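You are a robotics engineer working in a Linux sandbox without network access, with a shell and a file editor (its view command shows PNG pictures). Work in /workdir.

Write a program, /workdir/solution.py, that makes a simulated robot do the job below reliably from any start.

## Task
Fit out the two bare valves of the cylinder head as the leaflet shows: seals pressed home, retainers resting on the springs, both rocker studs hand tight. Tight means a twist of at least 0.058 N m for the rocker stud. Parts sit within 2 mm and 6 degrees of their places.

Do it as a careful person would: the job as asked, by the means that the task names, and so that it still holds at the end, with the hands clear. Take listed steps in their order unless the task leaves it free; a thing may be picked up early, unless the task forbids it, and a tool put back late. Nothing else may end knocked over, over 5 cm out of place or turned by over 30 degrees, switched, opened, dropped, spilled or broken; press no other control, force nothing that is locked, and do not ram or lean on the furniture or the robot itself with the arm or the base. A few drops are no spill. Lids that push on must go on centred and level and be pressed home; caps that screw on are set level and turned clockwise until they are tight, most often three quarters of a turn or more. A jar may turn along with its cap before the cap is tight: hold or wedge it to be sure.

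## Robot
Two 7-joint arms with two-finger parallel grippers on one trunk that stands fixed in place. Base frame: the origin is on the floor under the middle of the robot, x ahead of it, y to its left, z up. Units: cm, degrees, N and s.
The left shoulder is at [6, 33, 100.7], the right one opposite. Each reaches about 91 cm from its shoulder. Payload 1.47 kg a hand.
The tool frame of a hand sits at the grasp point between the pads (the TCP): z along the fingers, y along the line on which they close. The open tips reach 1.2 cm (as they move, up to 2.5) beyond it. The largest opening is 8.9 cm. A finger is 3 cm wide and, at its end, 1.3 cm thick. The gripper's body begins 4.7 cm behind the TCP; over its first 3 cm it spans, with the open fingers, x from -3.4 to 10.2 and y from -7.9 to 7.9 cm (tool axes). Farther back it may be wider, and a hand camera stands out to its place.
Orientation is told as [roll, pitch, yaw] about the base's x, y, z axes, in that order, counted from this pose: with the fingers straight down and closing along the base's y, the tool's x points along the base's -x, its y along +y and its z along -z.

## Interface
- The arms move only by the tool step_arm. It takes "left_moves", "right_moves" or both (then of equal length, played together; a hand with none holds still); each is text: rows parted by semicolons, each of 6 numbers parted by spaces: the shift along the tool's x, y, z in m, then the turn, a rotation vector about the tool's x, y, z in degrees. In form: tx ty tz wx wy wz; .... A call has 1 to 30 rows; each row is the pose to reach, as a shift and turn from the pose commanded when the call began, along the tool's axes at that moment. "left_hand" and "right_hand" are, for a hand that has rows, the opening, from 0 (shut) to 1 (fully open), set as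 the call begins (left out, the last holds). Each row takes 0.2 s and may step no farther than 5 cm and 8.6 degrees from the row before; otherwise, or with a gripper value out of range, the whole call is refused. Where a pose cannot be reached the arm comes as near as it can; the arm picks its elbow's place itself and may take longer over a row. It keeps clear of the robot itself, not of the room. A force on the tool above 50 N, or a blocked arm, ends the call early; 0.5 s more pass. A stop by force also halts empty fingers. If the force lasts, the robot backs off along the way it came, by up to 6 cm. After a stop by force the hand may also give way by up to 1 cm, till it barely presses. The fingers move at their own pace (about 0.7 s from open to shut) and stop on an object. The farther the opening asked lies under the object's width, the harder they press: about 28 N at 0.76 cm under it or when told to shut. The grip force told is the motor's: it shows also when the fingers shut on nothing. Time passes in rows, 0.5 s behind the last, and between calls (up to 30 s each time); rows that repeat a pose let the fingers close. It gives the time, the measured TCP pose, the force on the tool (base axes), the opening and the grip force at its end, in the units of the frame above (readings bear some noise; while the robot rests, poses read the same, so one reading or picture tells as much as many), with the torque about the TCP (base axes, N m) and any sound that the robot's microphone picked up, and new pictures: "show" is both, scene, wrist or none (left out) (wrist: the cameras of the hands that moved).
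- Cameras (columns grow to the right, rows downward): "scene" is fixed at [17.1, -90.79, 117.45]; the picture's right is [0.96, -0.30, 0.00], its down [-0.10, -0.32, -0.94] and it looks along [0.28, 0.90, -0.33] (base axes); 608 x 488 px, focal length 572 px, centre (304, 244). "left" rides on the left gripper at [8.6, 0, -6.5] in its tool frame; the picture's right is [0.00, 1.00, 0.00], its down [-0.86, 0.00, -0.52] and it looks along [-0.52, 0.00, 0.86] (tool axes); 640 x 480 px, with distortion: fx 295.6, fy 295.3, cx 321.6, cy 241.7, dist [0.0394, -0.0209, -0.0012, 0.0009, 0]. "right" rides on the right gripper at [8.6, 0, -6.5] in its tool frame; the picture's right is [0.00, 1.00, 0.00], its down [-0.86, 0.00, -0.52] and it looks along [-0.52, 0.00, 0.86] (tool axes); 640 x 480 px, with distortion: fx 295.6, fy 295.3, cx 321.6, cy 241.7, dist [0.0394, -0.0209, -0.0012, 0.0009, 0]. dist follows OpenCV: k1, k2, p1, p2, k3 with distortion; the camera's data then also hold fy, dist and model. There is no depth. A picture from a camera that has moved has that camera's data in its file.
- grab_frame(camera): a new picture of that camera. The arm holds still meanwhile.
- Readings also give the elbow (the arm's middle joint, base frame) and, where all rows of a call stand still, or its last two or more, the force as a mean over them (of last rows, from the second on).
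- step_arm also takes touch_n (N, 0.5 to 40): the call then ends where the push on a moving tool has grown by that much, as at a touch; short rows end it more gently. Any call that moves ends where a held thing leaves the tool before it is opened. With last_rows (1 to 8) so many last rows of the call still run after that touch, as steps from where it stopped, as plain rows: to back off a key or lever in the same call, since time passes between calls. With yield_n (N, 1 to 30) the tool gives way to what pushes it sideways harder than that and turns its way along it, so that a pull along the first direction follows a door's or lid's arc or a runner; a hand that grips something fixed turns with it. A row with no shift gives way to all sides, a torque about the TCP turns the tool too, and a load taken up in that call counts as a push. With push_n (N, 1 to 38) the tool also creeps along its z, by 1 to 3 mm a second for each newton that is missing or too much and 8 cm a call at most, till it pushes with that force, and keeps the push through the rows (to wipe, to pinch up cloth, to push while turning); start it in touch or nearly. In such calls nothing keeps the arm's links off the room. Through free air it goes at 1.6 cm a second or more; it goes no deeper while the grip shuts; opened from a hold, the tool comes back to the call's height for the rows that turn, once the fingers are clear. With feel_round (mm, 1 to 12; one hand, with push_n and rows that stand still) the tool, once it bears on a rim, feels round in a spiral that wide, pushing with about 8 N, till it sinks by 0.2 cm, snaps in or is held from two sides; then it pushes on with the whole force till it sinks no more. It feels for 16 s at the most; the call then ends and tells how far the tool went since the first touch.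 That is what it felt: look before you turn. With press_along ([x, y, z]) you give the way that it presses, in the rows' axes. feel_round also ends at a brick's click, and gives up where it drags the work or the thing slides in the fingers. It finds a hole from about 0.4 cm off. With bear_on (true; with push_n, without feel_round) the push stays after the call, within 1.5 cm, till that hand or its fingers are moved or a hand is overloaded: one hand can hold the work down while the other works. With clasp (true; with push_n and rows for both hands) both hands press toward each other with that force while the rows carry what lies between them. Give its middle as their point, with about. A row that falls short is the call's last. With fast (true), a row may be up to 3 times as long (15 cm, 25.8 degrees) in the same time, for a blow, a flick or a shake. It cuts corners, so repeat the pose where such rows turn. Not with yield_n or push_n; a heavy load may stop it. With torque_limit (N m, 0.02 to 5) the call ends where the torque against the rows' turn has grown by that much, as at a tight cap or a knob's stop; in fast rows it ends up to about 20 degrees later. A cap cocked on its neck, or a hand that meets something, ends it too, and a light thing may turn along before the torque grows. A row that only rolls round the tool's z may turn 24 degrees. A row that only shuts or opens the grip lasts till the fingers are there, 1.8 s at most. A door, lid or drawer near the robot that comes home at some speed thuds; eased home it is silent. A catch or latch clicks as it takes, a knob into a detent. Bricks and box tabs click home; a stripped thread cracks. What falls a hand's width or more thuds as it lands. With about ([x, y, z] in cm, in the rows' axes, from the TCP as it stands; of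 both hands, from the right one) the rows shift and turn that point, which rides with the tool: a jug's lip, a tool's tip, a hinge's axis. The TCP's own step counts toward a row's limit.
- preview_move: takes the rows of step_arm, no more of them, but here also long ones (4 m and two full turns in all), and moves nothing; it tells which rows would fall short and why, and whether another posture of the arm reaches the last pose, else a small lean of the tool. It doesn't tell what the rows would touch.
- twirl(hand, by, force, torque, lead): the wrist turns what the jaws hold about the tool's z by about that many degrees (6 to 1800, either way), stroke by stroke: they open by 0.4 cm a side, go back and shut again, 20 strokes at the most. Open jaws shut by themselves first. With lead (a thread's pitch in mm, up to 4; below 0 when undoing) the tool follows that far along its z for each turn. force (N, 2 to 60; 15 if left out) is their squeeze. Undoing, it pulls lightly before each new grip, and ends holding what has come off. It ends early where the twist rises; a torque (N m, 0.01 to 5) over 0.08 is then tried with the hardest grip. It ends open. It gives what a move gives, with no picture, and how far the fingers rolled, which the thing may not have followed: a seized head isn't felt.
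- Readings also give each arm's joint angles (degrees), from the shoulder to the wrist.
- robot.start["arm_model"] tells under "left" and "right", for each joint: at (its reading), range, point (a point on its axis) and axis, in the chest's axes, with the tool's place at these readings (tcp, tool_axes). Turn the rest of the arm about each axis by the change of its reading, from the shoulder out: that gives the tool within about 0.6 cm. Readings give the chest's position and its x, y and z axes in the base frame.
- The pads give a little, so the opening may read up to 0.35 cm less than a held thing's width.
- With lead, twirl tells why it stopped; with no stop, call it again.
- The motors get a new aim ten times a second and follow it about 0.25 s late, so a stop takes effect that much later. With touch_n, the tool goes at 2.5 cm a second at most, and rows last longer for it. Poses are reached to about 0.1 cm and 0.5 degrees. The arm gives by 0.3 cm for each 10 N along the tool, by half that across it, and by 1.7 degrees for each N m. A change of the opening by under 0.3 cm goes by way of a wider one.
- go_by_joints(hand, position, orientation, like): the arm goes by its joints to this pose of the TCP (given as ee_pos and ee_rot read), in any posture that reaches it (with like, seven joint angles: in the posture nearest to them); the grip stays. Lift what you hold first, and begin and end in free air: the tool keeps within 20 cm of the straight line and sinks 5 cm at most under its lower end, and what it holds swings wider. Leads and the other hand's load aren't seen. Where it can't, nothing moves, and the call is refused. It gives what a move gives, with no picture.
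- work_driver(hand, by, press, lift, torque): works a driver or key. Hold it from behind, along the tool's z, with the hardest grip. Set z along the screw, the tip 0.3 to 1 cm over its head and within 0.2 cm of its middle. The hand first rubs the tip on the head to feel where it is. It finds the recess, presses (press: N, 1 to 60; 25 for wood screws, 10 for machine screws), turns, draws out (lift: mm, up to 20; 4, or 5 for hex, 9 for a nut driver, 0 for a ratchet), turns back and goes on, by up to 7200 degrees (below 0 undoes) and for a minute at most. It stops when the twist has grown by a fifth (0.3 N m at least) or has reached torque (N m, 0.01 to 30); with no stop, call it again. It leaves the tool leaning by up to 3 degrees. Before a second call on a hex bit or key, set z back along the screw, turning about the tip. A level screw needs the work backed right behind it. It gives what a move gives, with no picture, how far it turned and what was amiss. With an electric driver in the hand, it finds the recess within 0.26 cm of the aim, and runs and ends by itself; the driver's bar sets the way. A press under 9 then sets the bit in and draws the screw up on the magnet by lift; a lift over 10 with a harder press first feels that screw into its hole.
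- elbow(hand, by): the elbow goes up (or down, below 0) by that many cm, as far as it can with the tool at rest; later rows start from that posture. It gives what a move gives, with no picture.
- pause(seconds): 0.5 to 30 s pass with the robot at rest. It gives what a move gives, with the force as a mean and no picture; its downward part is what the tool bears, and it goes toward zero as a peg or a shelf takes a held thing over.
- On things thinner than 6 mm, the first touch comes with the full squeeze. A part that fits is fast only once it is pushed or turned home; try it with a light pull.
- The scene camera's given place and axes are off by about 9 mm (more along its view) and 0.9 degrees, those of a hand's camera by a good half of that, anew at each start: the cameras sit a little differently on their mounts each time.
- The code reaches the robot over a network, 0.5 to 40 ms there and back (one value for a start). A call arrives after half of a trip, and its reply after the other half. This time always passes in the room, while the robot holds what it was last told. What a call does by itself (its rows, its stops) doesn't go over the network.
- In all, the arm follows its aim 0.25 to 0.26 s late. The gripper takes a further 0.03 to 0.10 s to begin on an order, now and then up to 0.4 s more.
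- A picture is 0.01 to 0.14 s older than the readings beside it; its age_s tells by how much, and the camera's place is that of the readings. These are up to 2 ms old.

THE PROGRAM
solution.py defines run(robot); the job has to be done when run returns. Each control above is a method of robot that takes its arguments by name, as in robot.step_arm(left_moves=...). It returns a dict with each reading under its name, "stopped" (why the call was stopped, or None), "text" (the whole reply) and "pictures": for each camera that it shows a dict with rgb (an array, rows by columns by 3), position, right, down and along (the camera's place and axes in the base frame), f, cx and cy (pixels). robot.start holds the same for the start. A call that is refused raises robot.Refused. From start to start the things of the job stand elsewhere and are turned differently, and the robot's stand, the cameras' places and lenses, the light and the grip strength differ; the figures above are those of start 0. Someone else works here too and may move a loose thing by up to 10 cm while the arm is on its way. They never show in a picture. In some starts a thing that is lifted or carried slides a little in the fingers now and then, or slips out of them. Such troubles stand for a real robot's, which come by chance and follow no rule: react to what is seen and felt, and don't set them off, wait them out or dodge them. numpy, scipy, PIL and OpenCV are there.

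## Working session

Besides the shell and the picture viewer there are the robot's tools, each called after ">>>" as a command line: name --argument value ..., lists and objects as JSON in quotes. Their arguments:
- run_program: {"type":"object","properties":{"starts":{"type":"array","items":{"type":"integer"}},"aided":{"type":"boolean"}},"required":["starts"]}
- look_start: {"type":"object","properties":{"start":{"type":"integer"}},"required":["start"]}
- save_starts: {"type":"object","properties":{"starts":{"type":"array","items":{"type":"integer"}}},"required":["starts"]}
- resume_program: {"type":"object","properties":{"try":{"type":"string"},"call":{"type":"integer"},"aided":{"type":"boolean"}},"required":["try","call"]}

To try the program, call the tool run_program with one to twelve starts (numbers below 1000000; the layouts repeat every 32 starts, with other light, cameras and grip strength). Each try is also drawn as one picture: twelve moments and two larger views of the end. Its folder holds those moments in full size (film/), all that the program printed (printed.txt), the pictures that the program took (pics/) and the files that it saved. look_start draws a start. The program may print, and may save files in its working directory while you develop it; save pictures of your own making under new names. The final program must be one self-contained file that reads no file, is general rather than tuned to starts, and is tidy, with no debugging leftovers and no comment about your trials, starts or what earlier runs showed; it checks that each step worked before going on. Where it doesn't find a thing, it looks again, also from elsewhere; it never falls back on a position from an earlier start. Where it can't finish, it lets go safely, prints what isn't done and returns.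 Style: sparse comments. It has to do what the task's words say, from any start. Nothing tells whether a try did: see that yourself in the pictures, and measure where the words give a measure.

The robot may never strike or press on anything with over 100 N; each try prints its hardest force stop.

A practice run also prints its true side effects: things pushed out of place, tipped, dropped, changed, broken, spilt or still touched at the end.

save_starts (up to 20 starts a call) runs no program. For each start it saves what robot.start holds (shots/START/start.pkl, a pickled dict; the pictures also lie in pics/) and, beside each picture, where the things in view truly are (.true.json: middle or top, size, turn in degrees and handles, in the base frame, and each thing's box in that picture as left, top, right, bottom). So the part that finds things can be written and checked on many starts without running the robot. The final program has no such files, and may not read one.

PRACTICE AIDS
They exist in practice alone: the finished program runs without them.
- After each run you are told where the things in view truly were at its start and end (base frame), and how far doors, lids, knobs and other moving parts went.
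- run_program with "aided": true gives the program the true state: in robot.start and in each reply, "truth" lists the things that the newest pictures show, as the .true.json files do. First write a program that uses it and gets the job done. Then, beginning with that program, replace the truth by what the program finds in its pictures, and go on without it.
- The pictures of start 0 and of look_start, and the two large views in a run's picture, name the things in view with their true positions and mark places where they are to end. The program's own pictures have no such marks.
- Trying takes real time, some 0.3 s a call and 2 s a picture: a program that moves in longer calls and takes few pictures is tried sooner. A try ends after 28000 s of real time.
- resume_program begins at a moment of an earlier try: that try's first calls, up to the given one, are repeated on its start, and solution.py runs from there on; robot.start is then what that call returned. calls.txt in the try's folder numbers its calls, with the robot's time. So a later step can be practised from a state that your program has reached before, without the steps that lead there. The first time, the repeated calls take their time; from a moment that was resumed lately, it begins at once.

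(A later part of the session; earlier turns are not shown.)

```bash
cd /workdir && wc -l src/*.py && cat src/a_base.py src/b_view.py
```

```text
   75 src/a_base.py
  177 src/b_view.py
  189 src/c_shape.py
  251 src/d_see.py
  104 src/e_arm.py
  190 src/f_plan.py
  986 total
"""Fits the valve gear to the two bare valves of the cylinder head, as the leaflet shows.

All places are in the head's frame, in cm: the origin lies on the deck, on the line of the
valves and at mid length; x points away from the robot, y to its left, z up.
"""
from collections import namedtuple
from functools import cache
from itertools import product

import cv2
import numpy as np
from scipy.spatial.transform import Rotation

X, Y, Z = np.eye(3)
DOWN = np.diag([-1.0, 1.0, -1.0])
SIDES = ("left", "right")

TABLE, RACK_TOP, RACK_X = -11.2, -9.6, -17.0
VALVES = {"left": 7.955, "right": 3.215}
FITTED = np.array([-19.12, -14.38, -7.955, -3.215, 14.38, 19.12])
STEM_TOP, GUIDE_TOP, STUD_X, BOSS_TOP = 5.2, 1.8, 4.6, 2.2
# Drilled holes that serve as landmarks: x, y, z, radius.
HOLES = np.array(
    [(-8.165, s * y, -3.5, 0.63) for y in (5.795, 16.49, 23.48) for s in (-1, 1)]
    + [(x, s * 10.985, 1.06, 0.29) for x in (-5.075, 8.92) for s in (-1, 1)]
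    + [(-2.59, k * 11.165, 0, 0.63) for k in range(-2, 3)]
    + [(6.595, k * 11.17, 0, 0.62) for k in range(-1, 2)]
    + [(STUD_X, y, BOSS_TOP, 0.53) for y in VALVES.values()]
    + [(RACK_X, y, RACK_TOP, 0.53) for y in (-13.6, -17.2)])


class Trouble(Exception):
    """A step did not work out."""


def norm(v):
    return np.linalg.norm(v, axis=-1)


def unit(v):
    return v / (norm(v)[..., None] + 1e-12)


def turn(vector):
    return cv2.Rodrigues(np.asarray(vector, float))[0]


def about(axis, degrees):
    return turn(axis * np.radians(degrees))


def angle(a, b):
    return np.degrees(np.arccos(np.clip(np.sum(a * b, -1), -1, 1)))


def wrap(degrees):
    return (degrees + 180) % 360 - 180


def frame_of(axis):
    """The least turn that takes the z axis to this one."""
    side = np.cross(Z, axis)
    return about(unit(side) if norm(side) > 1e-6 else X, angle(Z, axis))


def hand_axes(yaw, tilt):
    """Fingers down, camera toward the robot at yaw 0; a positive tilt raises the camera."""
    return about(Z, yaw) @ about(Y, tilt) @ DOWN


def tip_reach(gap):
    """How far the fingertips lie beyond the TCP at this opening."""
    return np.sqrt(5.5 ** 2 - (gap / 2 - 0.9) ** 2) - 3.0


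# ---------------------------------------------------------------- cameras

def dark_spots(rgb):
    """Centres and radii, in pixels, of the dark ellipses on an even ground."""
    grey = cv2.cvtColor(rgb, cv2.COLOR_RGB2GRAY).astype(np.float32)
    ground = cv2.morphologyEx(cv2.GaussianBlur(grey, (0, 0), 1), cv2.MORPH_CLOSE, np.ones((41, 41)))
    dark = (grey + 3 < 0.5 * (ground + 3)).astype(np.uint8)
    spots = []
    for outline in cv2.findContours(dark, cv2.RETR_LIST, cv2.CHAIN_APPROX_NONE)[0]:
        area = cv2.contourArea(outline)
        if not 8 <= len(outline) <= 160 or area < 6:
            continue
        (x, y), (w, h), slant = cv2.fitEllipse(outline)
        if not 0.88 < area / (np.pi * w * h / 4 + 1e-9) < 1.1 or min(w, h) < 0.3 * max(w, h):
            continue
        r, x0, y0 = int(max(w, h) / 2 + 5), round(x), round(y)
        if not (r <= x0 < grey.shape[1] - r and r <= y0 < grey.shape[0] - r):
            continue
        rows, cols = np.mgrid[y0 - r:y0 + r + 1, x0 - r:x0 + r + 1]
        patch = grey[rows, cols]
        q = (cols - x + 1j * (rows - y)) * np.exp(-1j * np.radians(slant))
        core, edge, rim = ((q.real / (w / 2 + k)) ** 2 + (q.imag / (h / 2 + k)) ** 2 < 1
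                           for k in (-0.2 * min(w, h), 2.2, 4))
        if not core.any():
            continue
        ring = patch[rim & ~edge]
        low, high = np.median(patch[core]), np.median(ring)
        if low >= 0.55 * high or np.percentile(ring, 5) < 0.6 * high:
            continue
        weight = np.clip((0.8 * high + 0.2 * low - patch) / (0.6 * (high - low)), 0, 1) * edge
        spots.append((np.average(cols, weights=weight), np.average(rows, weights=weight), max(w, h) / 2 + 0.5))
    return np.array(spots).reshape(-1, 3)


def tool_reading(reply, side):
    axes = Rotation.from_euler("xyz", reply[side + "_ee_rot"], degrees=True).as_matrix() @ DOWN
    return np.array(reply[side + "_ee_pos"], float), axes


class View:
    """A hand camera's picture, with the places of the camera and of the tool."""

    def __init__(self, reply, side):
        picture = reply["pictures"][side]
        self.side, self.rgb, self.gap = side, np.asarray(picture["rgb"]), reply[side + "_finger_gap"]
        self.focal = np.array([picture["f"], picture.get("fy", picture["f"])])
        self.centre = np.array([picture["cx"], picture["cy"]])
        self.dist = np.array(picture.get("dist", np.zeros(5)), float)
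        self.eye = np.array(picture["position"], float)
        self.axes = np.array([picture["right"], picture["down"], picture["along"]], float).T
        self.reading = self.tool = tool_reading(reply, side)
        self.spots = dark_spots(self.rgb)

    def project(self, points):
        q = (points - self.eye) @ self.axes
        depth = np.maximum(q[..., 2], 0.1)
        x, y = q[..., 0] / depth, q[..., 1] / depth
        r = np.minimum(x * x + y * y, 2.2)
        k1, k2, p1, p2, _ = self.dist
        k = 1 + k1 * r + k2 * r * r
        return np.stack([x * k + 2 * p1 * x * y + p2 * (r + 2 * x * x),
                         y * k + p1 * (r + 2 * y * y) + 2 * p2 * x * y], -1) * self.focal + self.centre

    def rays(self, pixels):
        flat = ((np.reshape(pixels, (-1, 1, 2)) - self.centre) / self.focal).astype(float)
        flat = cv2.undistortPoints(flat, np.eye(3), self.dist)[:, 0]
        return unit(np.c_[flat, np.ones(len(flat))] @ self.axes.T)

    def on_level(self, pixels, height):
        rays = self.rays(pixels)
        return self.eye + rays * ((height - self.eye[2]) / np.minimum(rays[:, 2], -1e-3))[:, None]

    def spot_size(self, points, radius):
        return radius * self.focal[0] / np.maximum((points - self.eye) @ self.axes[:, 2], 0.1)


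def find_head(view):
    """Lets the dark spots vote for the head's place: (votes, x, y, z, yaw) in the base frame."""
    best = (0,)
    if len(view.spots) < 6:
        return best
    for height in np.arange(78.0, 91.0, 2.0):
        seen, holes = [], []
        for hole in HOLES:
            points = view.on_level(view.spots[:, :2], height + hole[2])
            fits = np.abs(np.log(view.spots[:, 2] / view.spot_size(points, hole[3]))) < 0.5
            seen += list(points[fits, :2])
            holes += [hole[:2]] * fits.sum()
        for yaw in np.radians(np.arange(-21, 22, 1.5)) if seen else ():
            origins = np.array(seen) - np.array(holes) @ turn(Z * yaw)[:2, :2].T
            weights = np.exp(-norm(origins[:, None] - origins) ** 2 / 0.9)
            votes = weights.sum(1)
            k = votes.argmax()
            if votes[k] > best[0]:
                best = (votes[k], *(weights[k] @ origins / votes[k]), height, yaw)
    return best


class Calibration:
    """Kalman filter for the head's place and for how each camera sits on its hand."""

    JITTER = np.array([0.07] * 3 + [0.001] * 3)

    def __init__(self, head, views):
        self.state = np.r_[head, np.zeros(12)]
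        self.spread = np.diag(np.square([1.5, 1.5, 2.5, 0.04] + ([0.5] * 3 + [0.01] * 3) * 2))
        self.mounts = {v.side: ((v.eye - v.reading[0]) @ v.reading[1], v.reading[1].T @ v.axes) for v in views}

    def to_head(self, position, axes=np.eye(3), state=None):
        state = self.state if state is None else state
        back = turn(-Z * state[3])
        return back @ (position - state[:3]), back @ axes

    def mount(self, side, state=None):
        error = (self.state if state is None else state)[4 + 6 * SIDES.index(side):][:6]
        position, axes = self.mounts[side]
        return position + error[:3], axes @ turn(error[3:])

    def pose(self, view, state):
        position, axes = self.to_head(*view.reading, state)
        position, axes = position + state[16:19], turn(state[19:]) @ axes
        offset, lens = self.mount(view.side, state)
        view.tool, view.eye, view.axes = (position, axes), position + axes @ offset, axes @ lens

    def place(self, view, learn=True):
        """Sets the view's pose by the holes that it shows, and tells how many they are."""
        def predict(state):
            self.pose(view, state)
            return view.project(HOLES[:, :3])

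        prior = np.r_[self.state, np.zeros(6)]
        spread = np.diag(np.r_[np.zeros(16), self.JITTER ** 2])
        spread[:16, :16] = self.spread
        state, pairs = prior, []
        for _ in range(4 if len(view.spots) else 0):
            slopes = np.stack([predict(state + d) - predict(state - d) for d in np.eye(22) * 1e-4], -1) / 2e-4
            misses = view.spots[:, :2] - predict(state)[:, None] - (slopes @ (prior - state))[:, None]
            sizes = view.spots[:, 2] / view.spot_size(HOLES[:, :3], HOLES[:, 3])[:, None]
            pairs, change, after = self.associate(misses, np.abs(np.log(sizes)) < 0.4, slopes, spread)
            state = prior + change
        if len(pairs) < (3 if np.trace(self.spread) > 0.5 else 2):
            state = prior
        elif learn and len(pairs) > 3:
            self.state, self.spread = state[:16], after[:16, :16]
        self.pose(view, state)
        return len(pairs)

    @staticmethod
    def associate(misses, allowed, slopes, spread):
        """The largest set of hole and spot pairs that agree, grown from each likely first pair."""
        def distances(change, spread):
            inverse = np.linalg.inv(slopes @ spread @ slopes.transpose(0, 2, 1) + 0.06 * np.eye(2))
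            rest = misses - (slopes @ change)[:, None]
            return np.where(allowed, np.einsum("hsi,hij,hsj->hs", rest, inverse, rest), np.inf), rest, inverse

        best = ([], np.zeros(22), spread)
        first = distances(best[1], spread)[0]
        for seed in np.argsort(first, axis=None)[:12]:
            pairs, change, now = [], np.zeros(22), spread
            hole, spot = np.unravel_index(seed, first.shape)
            if (hole, spot) in best[0]:
                continue
            while True:
                far, rest, inverse = distances(change, now)
                if pairs:
                    far[[h for h, _ in pairs]] = np.inf
                    hole, spot = np.unravel_index(far.argmin(), far.shape)
                if far[hole, spot] > 14:
                    break
                gain = now @ slopes[hole].T @ inverse[hole]
                change, now = change + gain @ rest[hole, spot], now - gain @ slopes[hole] @ now
                pairs.append((hole, spot))
            if len(pairs) > len(best[0]):
                best = (pairs, change, (now + now.T) / 2)
        return best
```

```bash
cd /workdir && cat src/c_shape.py src/d_see.py
```

```text
# ---------------------------------------------------------------- shapes

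def outside(*excess):
    """Signed distance to a solid, from how far a point exceeds it along each of its axes."""
    worst = excess[0]
    for other in excess[1:]:
        worst = np.maximum(worst, other)
    return np.sqrt(sum(np.maximum(e, 0) ** 2 for e in excess)) + np.minimum(worst, 0)


def beyond(value, low, high):
    return np.maximum(low - value, value - high)


def nearest(values, choices):
    """For each value, the index of the nearest of the rising choices."""
    choices = np.asarray(choices)
    return np.searchsorted((choices[1:] + choices[:-1]) / 2, values)


PEGS = [-9.5, -4.9, -0.15, 4.7, 9.2, 12.6, 16.6, 21.2, 26.0]
# Rows of upright cylinders: x, their y, radius, top.
POSTS = [(RACK_X, PEGS, [0.85, 0.85, 1, 1, 0.6, 0.6, 1.05, 1.05, 1.05], [-8.9] * 4 + [-9.2] * 2 + [-8.6] * 3),
         (RACK_X, PEGS[:2] + PEGS[6:], [0.45] * 2 + [0.6] * 3, [-8.4] * 2 + [-8.15] * 3),
         (0, FITTED, 1.6, 4.85), (STUD_X, FITTED, 0.5, 6.9),
         (0, sorted([*FITTED, *VALVES.values()]), 0.435, STEM_TOP), (0, sorted(VALVES.values()), 0.675, GUIDE_TOP)]


def room_distance(points):
    """Distance to the table, the rack, the head and what stands round them."""
    x, y, z = np.moveaxis(points.astype(np.float32), -1, 0)
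    ends = np.abs(y) - 25
    down, out = 0.4 * (x + 9.4) - 0.916 * (z + 4.2), -0.916 * (x + 9.4) - 0.4 * (z + 4.2)
    basin = outside(beyond(x, -4.6, 8.4), ends + 1, -z)
    solids = [
        z - TABLE, 18 - x, outside(y + 44, z - 6), outside(47 - y, z + 8),
        outside(np.abs(x - RACK_X) - 2.8, beyond(y, -27.6, 29), z - RACK_TOP),
        outside(np.abs(x - RACK_X) - 1.3, np.abs(y + 23.2) - 2, z + 8.4),
        np.maximum(outside(beyond(x, -5.7, 9.4), ends, z - 1.06), -basin),
        outside(np.maximum(out, 0.868 * (z + 4.2) - 0.496 * (x + 9.4)), x + 5, ends),
        outside(np.hypot(down - 2.5, np.abs(np.abs(y) - 11.2) - 9) - 2.2, beyond(out, -1, 0.7)),
        outside(beyond(x, -8.8, 0), np.abs(np.abs(y) - 18) - 2, z + 10.2),
        outside(beyond(x, 3.4, 5.8), np.abs(y - 5.585) - 3.7, z - BOSS_TOP),
        outside(beyond(x, 3.4, 7.9), np.abs(y - FITTED[nearest(y, FITTED)]) - 1.35, z - 3.45)]
    for row_x, row_y, radius, top in POSTS:
        k = nearest(y, row_y)
        row_y, radius, top = (np.broadcast_to(np.float32(v), len(row_y))[k] for v in (row_y, radius, top))
        solids.append(outside(np.hypot(x - row_x, y - row_y) - radius, z - top))
    return np.min(solids, 0)


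def ring(radius, height, count):
    """Points round the z axis, and the steps between them."""
    a = (np.arange(count) + 0.5) * 2 * np.pi / count
    return (np.c_[radius * np.cos(a), radius * np.sin(a), np.full(count, height)],
            np.c_[-np.sin(a), np.cos(a), np.zeros(count)] * 2 * np.pi * radius / count)


def line(start, end, spacing=0.3):
    start, end = np.array(start, float), np.array(end, float)
    count = int(np.ceil(norm(end - start) / spacing))
    step = (end - start) / count
    return start + (np.arange(count) + 0.5)[:, None] * step, np.tile(step, (count, 1))


def joined(pieces):
    return [np.concatenate(column) for column in zip(*pieces)]


class Round:
    """A part made of tubes (bore radius, outer radius, bottom, top) that stand on its origin."""

    round = True

    def __init__(self, name, colour, sure, tubes, holds, drop=0.0, plain=0.0):
        self.name, self.colour, self.sure, self.tubes, self.drop = name, colour, sure, tubes, drop
        self.holds = [(height, 2 * outer, low, high) for height in holds for _, outer, low, high in tubes if low < height < high]
        self.radius, self.height = max(tube[1] for tube in tubes), tubes[-1][3]
        self.middle = Z * self.height / 2
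        rims = [(tubes[0][0], 0), (tubes[-1][0], self.height)] + [(tube[1], z) for tube in tubes for z in tube[2:]]
        self.rims = joined(ring(r, z, int(12 + 16 * r)) for r, z in rims if r)
        faces, around = [], []
        for inner, outer, low, high in tubes:
            for z in line([low], [high], 0.5)[0][:, 0]:
                faces += [ring(outer, z, 14)[0]] * (high - low > 0.3)
                around.append(ring(outer + 0.3, z, 28)[0])
            faces += [ring((inner + outer) / 2, z, 14)[0] for z in (low, high)]
            around += [ring(outer - 0.2, z, 10)[0] for z in (low - 0.35, high + 0.35)]
        self.faces, self.around = np.concatenate(faces), np.concatenate(around)
        self.plain = self.faces[:, 2] < plain

    def distance(self, points, solid=False):
        r, z = np.hypot(points[..., 0], points[..., 1]), points[..., 2]
        return np.min([outside(beyond(r, -9 if solid or not inner else inner, outer), beyond(z, low, high))
                       for inner, outer, low, high in self.tubes], 0)

    def edges(self, eye):
        pieces = [self.rims]
        for _, outer, low, high in self.tubes:
            if high - low > 0.3 and norm(eye[:2]) > 1.2 * outer:
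                for side in (-1, 1):
                    a = np.arctan2(eye[1], eye[0]) + side * np.arccos(outer / norm(eye[:2]))
                    pieces.append(line(*[(outer * np.cos(a), outer * np.sin(a), z) for z in (low, high)], 0.2))
        return joined(pieces)


class Plate:
    """The guide plate; its origin lies under the middle of its two holes, its prongs point along x."""

    name, colour, round, sure = "guide plate", "black", False, 0.6
    height, radius, holds, drop = 1.2, 3.7, [(0.15, 7.0, 0, 0.3)], 0.45
    middle = np.array([0.4, 0, 0.3])
    PRONGS = (-3.0, -1.74, 1.74, 3.0)

    def __init__(self):
        pieces = [line((-1.1, -2.9, 0.3), (-1.1, 2.9, 0.3))]
        for side in (-1, 1):
            hole, steps = ring(0.62, 0.3, 20)
            pieces += [(hole + Y * 2.37 * side, steps), line((-0.5, 3.5 * side, 0.3), (0.5, 3.5 * side, 0.3), 0.15)]
        pieces += [line((1.6, y + side, 1.1), (3.3, y + side, 1.1)) for y in self.PRONGS for side in (-0.2, 0.2)]
        self.rims = joined(pieces)
        self.faces = np.concatenate([line((x, -1.5, 0.3), (x, 1.5, 0.3), 0.5)[0] for x in (-0.8, 0, 0.8)]
                                    + [line((-0.85, y, 0.3), (1, y, 0.3), 0.5)[0] for y in (-3.2, 3.2)]
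                                    + [line((1.5, y, 1.2), (3.2, y, 1.2), 0.4)[0] for y in self.PRONGS])
        self.around = np.concatenate([line((-1.5, -3, 0.3), (-1.5, 3, 0.3), 0.5)[0]]
                                     + [line((-1, y, 0.3), (1, y, 0.3), 0.5)[0] for y in (-3.9, 3.9)]
                                     + [line((2, y, 1.2), (3, y, 1.2), 0.5)[0] for y in (-2.37, -0.8, 0, 0.8, 2.37)])
        self.plain = np.zeros(len(self.faces), bool)

    def distance(self, points, solid=False):
        x, y, z = np.moveaxis(points, -1, 0)
        base = outside(np.abs(x) - 1.1, np.abs(y) - 3.5, beyond(z, 0, 0.3))
        prongs = outside(beyond(x, 1.4, 3.3), np.abs(np.abs(np.abs(y) - 2.37) - 0.63) - 0.2, beyond(z, 0.9, 1.2))
        riser = outside(beyond(x, 1.1, 1.4), np.abs(y) - 3.2, beyond(z, 0, 1.2))
        return np.min([base if solid else np.maximum(base, 0.62 - np.hypot(x, np.abs(y) - 2.37)), prongs, riser], 0)

    def edges(self, eye):
        return self.rims


# sure: the score at which a part counts as seen; holds: the heights at which it may be gripped, the best
# first; drop: how far above its place it may be let go; plain: the height below which it lacks its colour.
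SHIM = Round("shim", "red", 0.95, [(0.69, 1.64, 0, 0.15)], [0.07], drop=0.8)
SEAT = Round("seat", "brass", 0.75, [(0.69, 1.64, 0, 0.17), (0.69, 1.05, 0.17, 0.8)], [0.6], drop=0.2)
SEAL = Round("seal", "blue", 0.45, [(0.68, 0.88, 0, 1.1), (0.44, 0.65, 1.1, 1.5)], [0.65], plain=0.3)
SPRING = Round("spring", "black", 0.5, [(1.15, 1.58, 0, 5.1)], [4.3, 3.2])
RETAINER = Round("retainer", "pale", 0.33, [(0.52, 0.95, 0, 0.5), (0.68, 1.52, 0.5, 0.92)], [0.7], drop=0.3)
STUD = Round("stud", "steel", 0.5, [(0, 0.52, 0, 1.55), (0, 0.92, 1.55, 2.45), (0, 0.475, 2.45, 5.9)], [5.0, 4.0, 2.0])
PLATE = Plate()


class Part:
    def __init__(self, shape, position, axes=np.eye(3)):
        self.shape, self.position, self.axes, self.score = shape, np.array(position, float), axes, 0.0

    @classmethod
    def around(cls, shape, middle, axes=np.eye(3)):
        return cls(shape, middle - axes @ shape.middle, axes)

    @property
    def middle(self):
        return self.place(self.shape.middle)

    @property
    def lean(self):
        return angle(self.axes[:, 2], Z)

    def place(self, points):
        return points @ self.axes.T + self.position

    def local(self, points):
        return (points - self.position) @ self.axes

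    def distance(self, points):
        return self.shape.distance(self.local(points), solid=True)

    def sunk(self, others=()):
        """How deep it reaches into the room or the other parts."""
        return -clearance(self.place(self.shape.faces), others).min()


def clearance(points, parts=()):
    distance = room_distance(points)
    for part in parts:
        near = norm(points - part.middle) < 6
        distance[near] = np.minimum(distance[near], part.distance(points[near]))
    return distance


# ---------------------------------------------------------------- finding parts

EDGE, COLOURED, PLAIN = range(3)


def ramp(value, low, high):
    return np.clip((value - low) / (high - low), 0, 1)


def sample(image, pixels):
    flat = pixels.astype(np.float32).reshape(-1, pixels.shape[-2], 2)
    return cv2.remap(image, flat, None, cv2.INTER_LINEAR).reshape(pixels.shape[:-1] + image.shape[2:])


def finger_points(gap, across=(-1.5, -0.75, 0, 0.75, 1.5), heights=(0, 0.5, 1, 1.5, 2.2, 3, 3.8, 4.6, 5.4, 6.2)):
    """Points on both fingers, in the tool's frame."""
    return np.array([(x * (1 - 0.05 * h * out), side * (gap / 2 + out * (0.63 + 0.45 * h)), tip_reach(gap) - h)
                     for side in (-1, 1) for x in across for h in heights for out in (0, 1)])


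class Sight:
    """What a view shows of edges and of the parts' colours."""

    BLURS = (0, 1.2, 2.5)
    WOOD = np.array([(x, y, TABLE) for x in (-26, -24, -22, -11.5) for y in range(-36, 37, 3)], float)
    RACK = np.array([(x, y, RACK_TOP) for x in (-19.2, -14.8) for y in range(-19, 29, 2)], float)
    DECK = np.array([(x, y, 0) for x in (-3.6, 2.5, 7.8) for y in range(-21, 22, 3)], float)

    def __init__(self, view):
        self.view = view
        self.free = np.ones(view.rgb.shape[:2], np.float32)
        corners = view.tool[0] + finger_points(view.gap, (-1.6, 1.6), (-0.1, 3, 6.2, 8)) @ view.tool[1].T
        for finger in np.split(view.project(corners), 2):
            cv2.fillConvexPoly(self.free, cv2.convexHull(np.int32(finger)), 0)
        self.free[:2] = self.free[-55:] = self.free[:, [0, 1, -2, -1]] = 0
        red, green, blue = cv2.split(np.log(cv2.GaussianBlur(view.rgb.astype(np.float32), (0, 0), 0.7) + 12))
        light, warmth, redness = (red + green + blue) / 3, red - blue, red - green

        slopes = [cv2.Scharr(c, -1, 1, 0) / 32 + 1j * cv2.Scharr(c, -1, 0, 1) / 32
                  for c in (light, cv2.GaussianBlur(warmth, (0, 0), 0.5) * 1.3)]
        strength = np.sqrt(sum(np.abs(s) ** 2 for s in slopes)) + 1e-6
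        field = sum(s * s for s in slopes) / strength / (cv2.dilate(strength, np.ones((5, 5))) + 0.025)
        self.edges = self.levels(np.dstack([field.real, field.imag]).astype(np.float32), 0.35)

        wood, rack, deck = (view.project(p[self.shows(p + 0.1 * Z)]) for p in (self.WOOD, self.RACK, self.DECK))
        casts = [sample(warmth, p) - own for p, own in ((wood, 0.24), (rack, 0), (deck, -0.05)) if len(p)]
        warmth = cv2.GaussianBlur(warmth, (0, 0), 0.6) - (np.median(np.concatenate(casts)) if casts else 0)
        shade = (np.median(sample(light, rack)) if len(rack) > 7 else np.percentile(light, 90)) - light
        blue, red = ramp(-warmth, 0.25, 0.55), ramp(redness, 0.3, 0.5)
        pale = ramp(-warmth, -0.17, -0.07) * (1 - blue)
        steel = pale * ramp(shade, 0.05, 0.3)
        self.colours = {name: self.levels(image.astype(np.float32)) for name, image in dict(
            blue=blue, red=red, brass=ramp(warmth, 0.33, 0.52) * (1 - red), pale=pale, steel=steel,
            black=(steel + ramp(shade, 0.8, 1.3) * (1 - blue)) / 2).items()}

    def levels(self, image, gain=0.0):
        return [cv2.GaussianBlur(image, (0, 0), blur) * (1 + gain * blur) if blur else image for blur in self.BLURS]

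    def shows(self, points, parts=()):
        """Which points lie in the picture, hidden neither by a finger nor by the room or the parts."""
        view = self.view
        pixels = view.project(points)
        shown = sample(self.free, pixels) > 0.5
        in_tool = (points - view.tool[0]) @ view.tool[1]
        shown |= (np.abs(in_tool[:, 1]) < view.gap / 2 + 0.1) & (np.abs(pixels - view.centre) < view.centre - [4, 58]).all(1)
        shown &= (points - view.eye) @ view.axes[:, 2] > 3
        steps = np.array([0.4, 0.8, 1.2, 1.7, 2.3, 3, 3.7, 4.5, 5.5, 6.5, 7.5, 9, 11, 14])[:, None, None]
        way = view.eye - points[shown]
        shown[shown] = (clearance(points[shown] + np.minimum(steps, 0.7 * norm(way)[:, None]) * unit(way), parts) > 0).all(0)
        return shown

    def model(self, part, others):
        """The part's visible edges and colour probes, with their pixels and how these follow its pose."""
        view, shape = self.view, part.shape
        eye = part.local(view.eye)

        def clear(points, steps):
            return (shape.distance(points + steps[:, None, None] * unit(eye - points)) > -0.012).all(0)

        ahead = np.r_[np.arange(0.06, 1, 0.1), np.arange(1.1, 4.6, 0.22)]
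        edges, steps = shape.edges(eye)
        points = np.concatenate([edges, shape.faces, shape.around])
        kinds = np.r_[np.full(len(edges), EDGE), np.where(shape.plain, PLAIN, COLOURED), np.full(len(shape.around), PLAIN)]
        keep = clear(points, ahead)
        keep[-len(shape.around):] &= clear(shape.around, -ahead)
        whole = np.bincount(kinds[keep], minlength=3) + 1e-6
        keep[keep] = self.shows(part.place(points[keep]), others)
        share = keep[kinds == EDGE].sum() / whole[EDGE]
        if share < 0.25:
            return None
        world, kinds = part.place(points[keep]), kinds[keep]
        pixels = view.project(world)
        moves = [*np.eye(3), *[np.cross(axis, world - part.middle) for axis in np.eye(3)]]
        slopes = np.stack([view.project(world + 0.01 * move) - pixels for move in moves]) / 0.01
        along = (view.project(part.place((edges + 0.01 * steps)[keep[:len(edges)]])) - pixels[kinds == EDGE]) @ [100, 100j]
        normals = -along ** 2 / (np.abs(along) + 1e-9)
        tones = np.where(kinds == PLAIN, -1 / whole[PLAIN], 1 / whole[COLOURED])[kinds != EDGE]
        length = np.abs(along).sum()
        return pixels, slopes, np.c_[normals.real, normals.imag], tones * length / share, length

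    def rate(self, shape, model, changes, level):
        """Sums of the edges' and of the colour's support for each change of the pose."""
        pixels, slopes, normals, tones, _ = model
        pixels = pixels + np.tensordot(changes, slopes, 1)
        edges = (sample(self.edges[level], pixels[:, :len(normals)]) * normals).sum((1, 2))
        colour = sample(self.colours[shape.colour][level], pixels[:, len(normals):]) @ tones if len(tones) else 0 * edges
        return np.array([edges, colour])


def fit(part, sights, play, others=(), basis=np.eye(3), colour=0.6, stages=4):
    """The pose near the part's that the sights support best.

    The play is how far it may shift (cm) and turn (degrees) along and about the axes of the basis.
    """
    play = np.array(play) * ([1] * 3 + [np.pi / 180] * 3)
    scale = np.kron(np.eye(2), basis.T) * play[:, None]
    random = np.random.default_rng(0)
    gone, spread = np.zeros(6), np.eye(6)
    part = Part(part.shape, part.position, part.axes)
    for stage in range(stages + 1):
        models = [(sight, model) for sight in sights if (model := sight.model(part, others))]
        if not models:
            return part
        length = sum(model[4] for _, model in models)

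        def rate(changes, level):
            return sum(sight.rate(part.shape, model, changes @ scale, level) for sight, model in models) / length

        if stage == stages:
            part.edge_score, part.colour_score = rate(np.zeros((1, 6)), 0)[:, 0]
            part.score = part.edge_score + colour * part.colour_score
            return part
        mean = np.zeros(6)
        for _ in range(3):
            tries = mean + random.standard_normal((160, 6)) @ np.linalg.cholesky(spread + 1e-5 * np.eye(6)).T
            blur = np.mean([np.tensordot((tries[:20] - mean) @ scale, m[1][:, ::5], 1).std() for _, m in models])
            edges, colours = rate(tries, 0 if stage == stages - 1 else np.searchsorted([1.2, 3], blur))
            best = tries[np.argsort(0.008 * ((tries + gone) ** 2).sum(1) - edges - colour * colours)[:16]]
            spread = 0.25 * spread + 0.75 * (best - mean).T @ (best - mean) / 16
            mean = best.mean(0)
        gone, change = gone + mean, mean @ scale
        part = Part.around(part.shape, part.middle + change[:3], turn(change[3:]) @ part.axes)


def ground(x, y):
    """The height of the table, the rack or the deck."""
    return np.select([(np.abs(x - RACK_X) < 2.8) & (beyond(y, -27.6, 29) < 0), (x > -4.6) & (np.abs(y) < 24)],
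                     [RACK_TOP, 0], TABLE)


def resting(shape, x, y, lean=0, heading=0):
    """A part on the ground there, leaning so much toward the heading."""
    lean += 6 * (shape is STUD and lean == 90)
    part = Part.around(shape, np.array([x, y, 0.0]), about(Z, heading) @ about(Y, lean))
    part.position[2] += ground(x, y) - part.place(shape.rims[0])[:, 2].min() - 0.3 * (shape is PLATE)
    return part


def guesses(shape, x, y):
    """Ways in which a part may rest there, each with its play: the plain ones, and those that need a prop."""
    def ways(leans, step, play, lift=0):
        parts = [resting(shape, x, y, lean, heading) for lean in leans for heading in range(0, 360, step)]
        return [(Part(shape, part.position + lift * Z, part.axes), play) for part in parts]

    if shape is PLATE:
        return ways([0], 30, (0.8, 0.8, 0.2, 2, 2, 14), 1.2 * (ground(x, y) == RACK_TOP)), []
    if shape.height < 1:
        return ([way for lift in (0, 0.85) for way in ways([0], 360, (0.35, 0.35, 0.2, 1, 1, 0), lift)],
                ways([20], 60, (0.35, 0.35, 0.25, 10, 10, 0)))
    standing = ways([0, 180] if shape is SEAL else [0], 360, (0.4, 0.4, 0.05, 1, 1, 0))
    if shape is SEAL:
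        return standing + ways([90], 45, (0.3, 0.3, 0.05, 1, 1, 22)), ways([60], 45, (0.3, 0.3, 0.15, 15, 15, 22))
    lying = ways([90], 30, (0.7, 0.7, 0.05, 1, 1, 14))
    return standing + lying[:6 if shape is SPRING else 12], []


def best_pose(shape, x, y, sights, others):
    """The part of this shape that the sights show best near the place."""
    spots = np.r_[ring(1, 0.8, 6)[0], ring(0.7, 1.7, 6)[0]] + [x, y, ground(x, y)]
    sights = [sight for sight in sights if sight.shows(spots).mean() > 0.3]
    sights = sorted(sights, key=lambda sight: norm(sight.view.eye - [x, y, TABLE]))[:5]
    fits = []
    for ways, doubt in zip(guesses(shape, x, y), (0, 0.03)):
        tries = [(fit(guess, sights[:3], play, others, stages=1), play) for guess, play in ways]
        for part, play in sorted(tries, key=lambda tried: -tried[0].score)[:3]:
            fits.append(fit(part, sights, np.multiply(play, 0.6), others))
            fits[-1].score -= doubt + max(0, fits[-1].sunk(others) - 0.25)
    return max(fits, key=lambda part: part.score)


class Search:
    """Looks for parts in several sights at once, either on the table and the rack or on the head's deck."""

    def __init__(self, sights, deck=False):
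        self.sights = sights
        self.x, self.y = np.meshgrid(np.arange(*(-5, 9) if deck else (-28, 3), 0.25), np.arange(-44, 47, 0.25), indexing="ij")
        floor = ground(self.x, self.y)
        roomy = (floor == RACK_TOP) | (room_distance(np.dstack([self.x, self.y, floor + 0.6])) > 0.3)
        self.zone = roomy & ((floor == 0) == deck)
        self.layers = [self.layer(height) for height in (0.9, 1.6)]

    def layer(self, height):
        """Maps of the colours and of the edges at a height over the ground, as a mean of the sights."""
        points = np.dstack([self.x, self.y, ground(self.x, self.y) + height])
        coarse = points[::4, ::4] + [0.4, 0.4, 0]
        maps, total = {}, 0.1
        for sight in self.sights:
            shown = sight.shows(coarse.reshape(-1, 3)).reshape(coarse.shape[:2]).repeat(4, 0).repeat(4, 1)
            share, pixels = shown * self.zone * (20 / norm(points - sight.view.eye)) ** 2, sight.view.project(points)
            heading = unit(sight.view.project(points + 0.1 * X) - pixels) @ [1, 1j]
            seen = {name: sample(levels[0], pixels) for name, levels in sight.colours.items()}
            seen["edges"] = sample(sight.edges[1], pixels) @ [1, -1j] * heading ** 2
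            maps = {name: maps.get(name, 0) + share * values for name, values in seen.items()}
            total = total + share
        return {name: values / total * (total > 0.15) for name, values in maps.items()}

    def peaks(self, shape, taken, count):
        """Likely places: more of the part's colour lies there than round them, or a disc's rim."""
        votes, size = 0, 4 * min(shape.radius, 3)
        offsets = np.arange(-9, 10)[:, None] + 1j * np.arange(-9, 10) + 1e-6
        rim = np.exp(-(np.abs(offsets) - size) ** 2) * (np.abs(offsets) / offsets) ** 2
        for maps in self.layers:
            colour = maps[shape.colour]
            level = cv2.GaussianBlur(colour, (0, 0), 0.55 * size) - 0.9 * cv2.GaussianBlur(colour, (0, 0), 1.5 * size)
            if shape.height < 1:
                level += 2 * (cv2.filter2D(maps["edges"].real, -1, rim.real)
                              - cv2.filter2D(maps["edges"].imag, -1, rim.imag)) / np.abs(rim).sum()
            votes = np.maximum(votes, level * self.zone)
        for part in taken:
            points = np.dstack([self.x, self.y, np.full_like(self.x, part.middle[2])])
            votes[(part.distance(points) < 0.5 * shape.radius) | (norm(points - part.middle) < 1.2)] = 0
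        for _ in range(count):
            k = np.unravel_index(votes.argmax(), votes.shape)
            if votes[k] < 0.05:
                return
            yield self.x[k], self.y[k]
            votes[np.hypot(self.x - self.x[k], self.y - self.y[k]) < 1 + shape.radius] = 0

    def find(self, shape, count, taken):
        """Up to so many parts of the shape, apart from those already taken."""
        found = []
        for x, y in self.peaks(shape, taken, count + 5):
            if sum(part.score > 1.3 * shape.sure for part in found) >= count:
                break
            if all(norm(part.middle[:2] - [x, y]) > shape.radius + 1 for part in found if part.score > shape.sure):
                found.append(best_pose(shape, x, y, self.sights, taken))
        found = sorted((part for part in found if part.score > shape.sure), key=lambda part: -part.score)
        return [part for k, part in enumerate(found)
                if all(norm(part.middle - other.middle) > 1.5 * shape.radius for other in found[:k])][:count]
```

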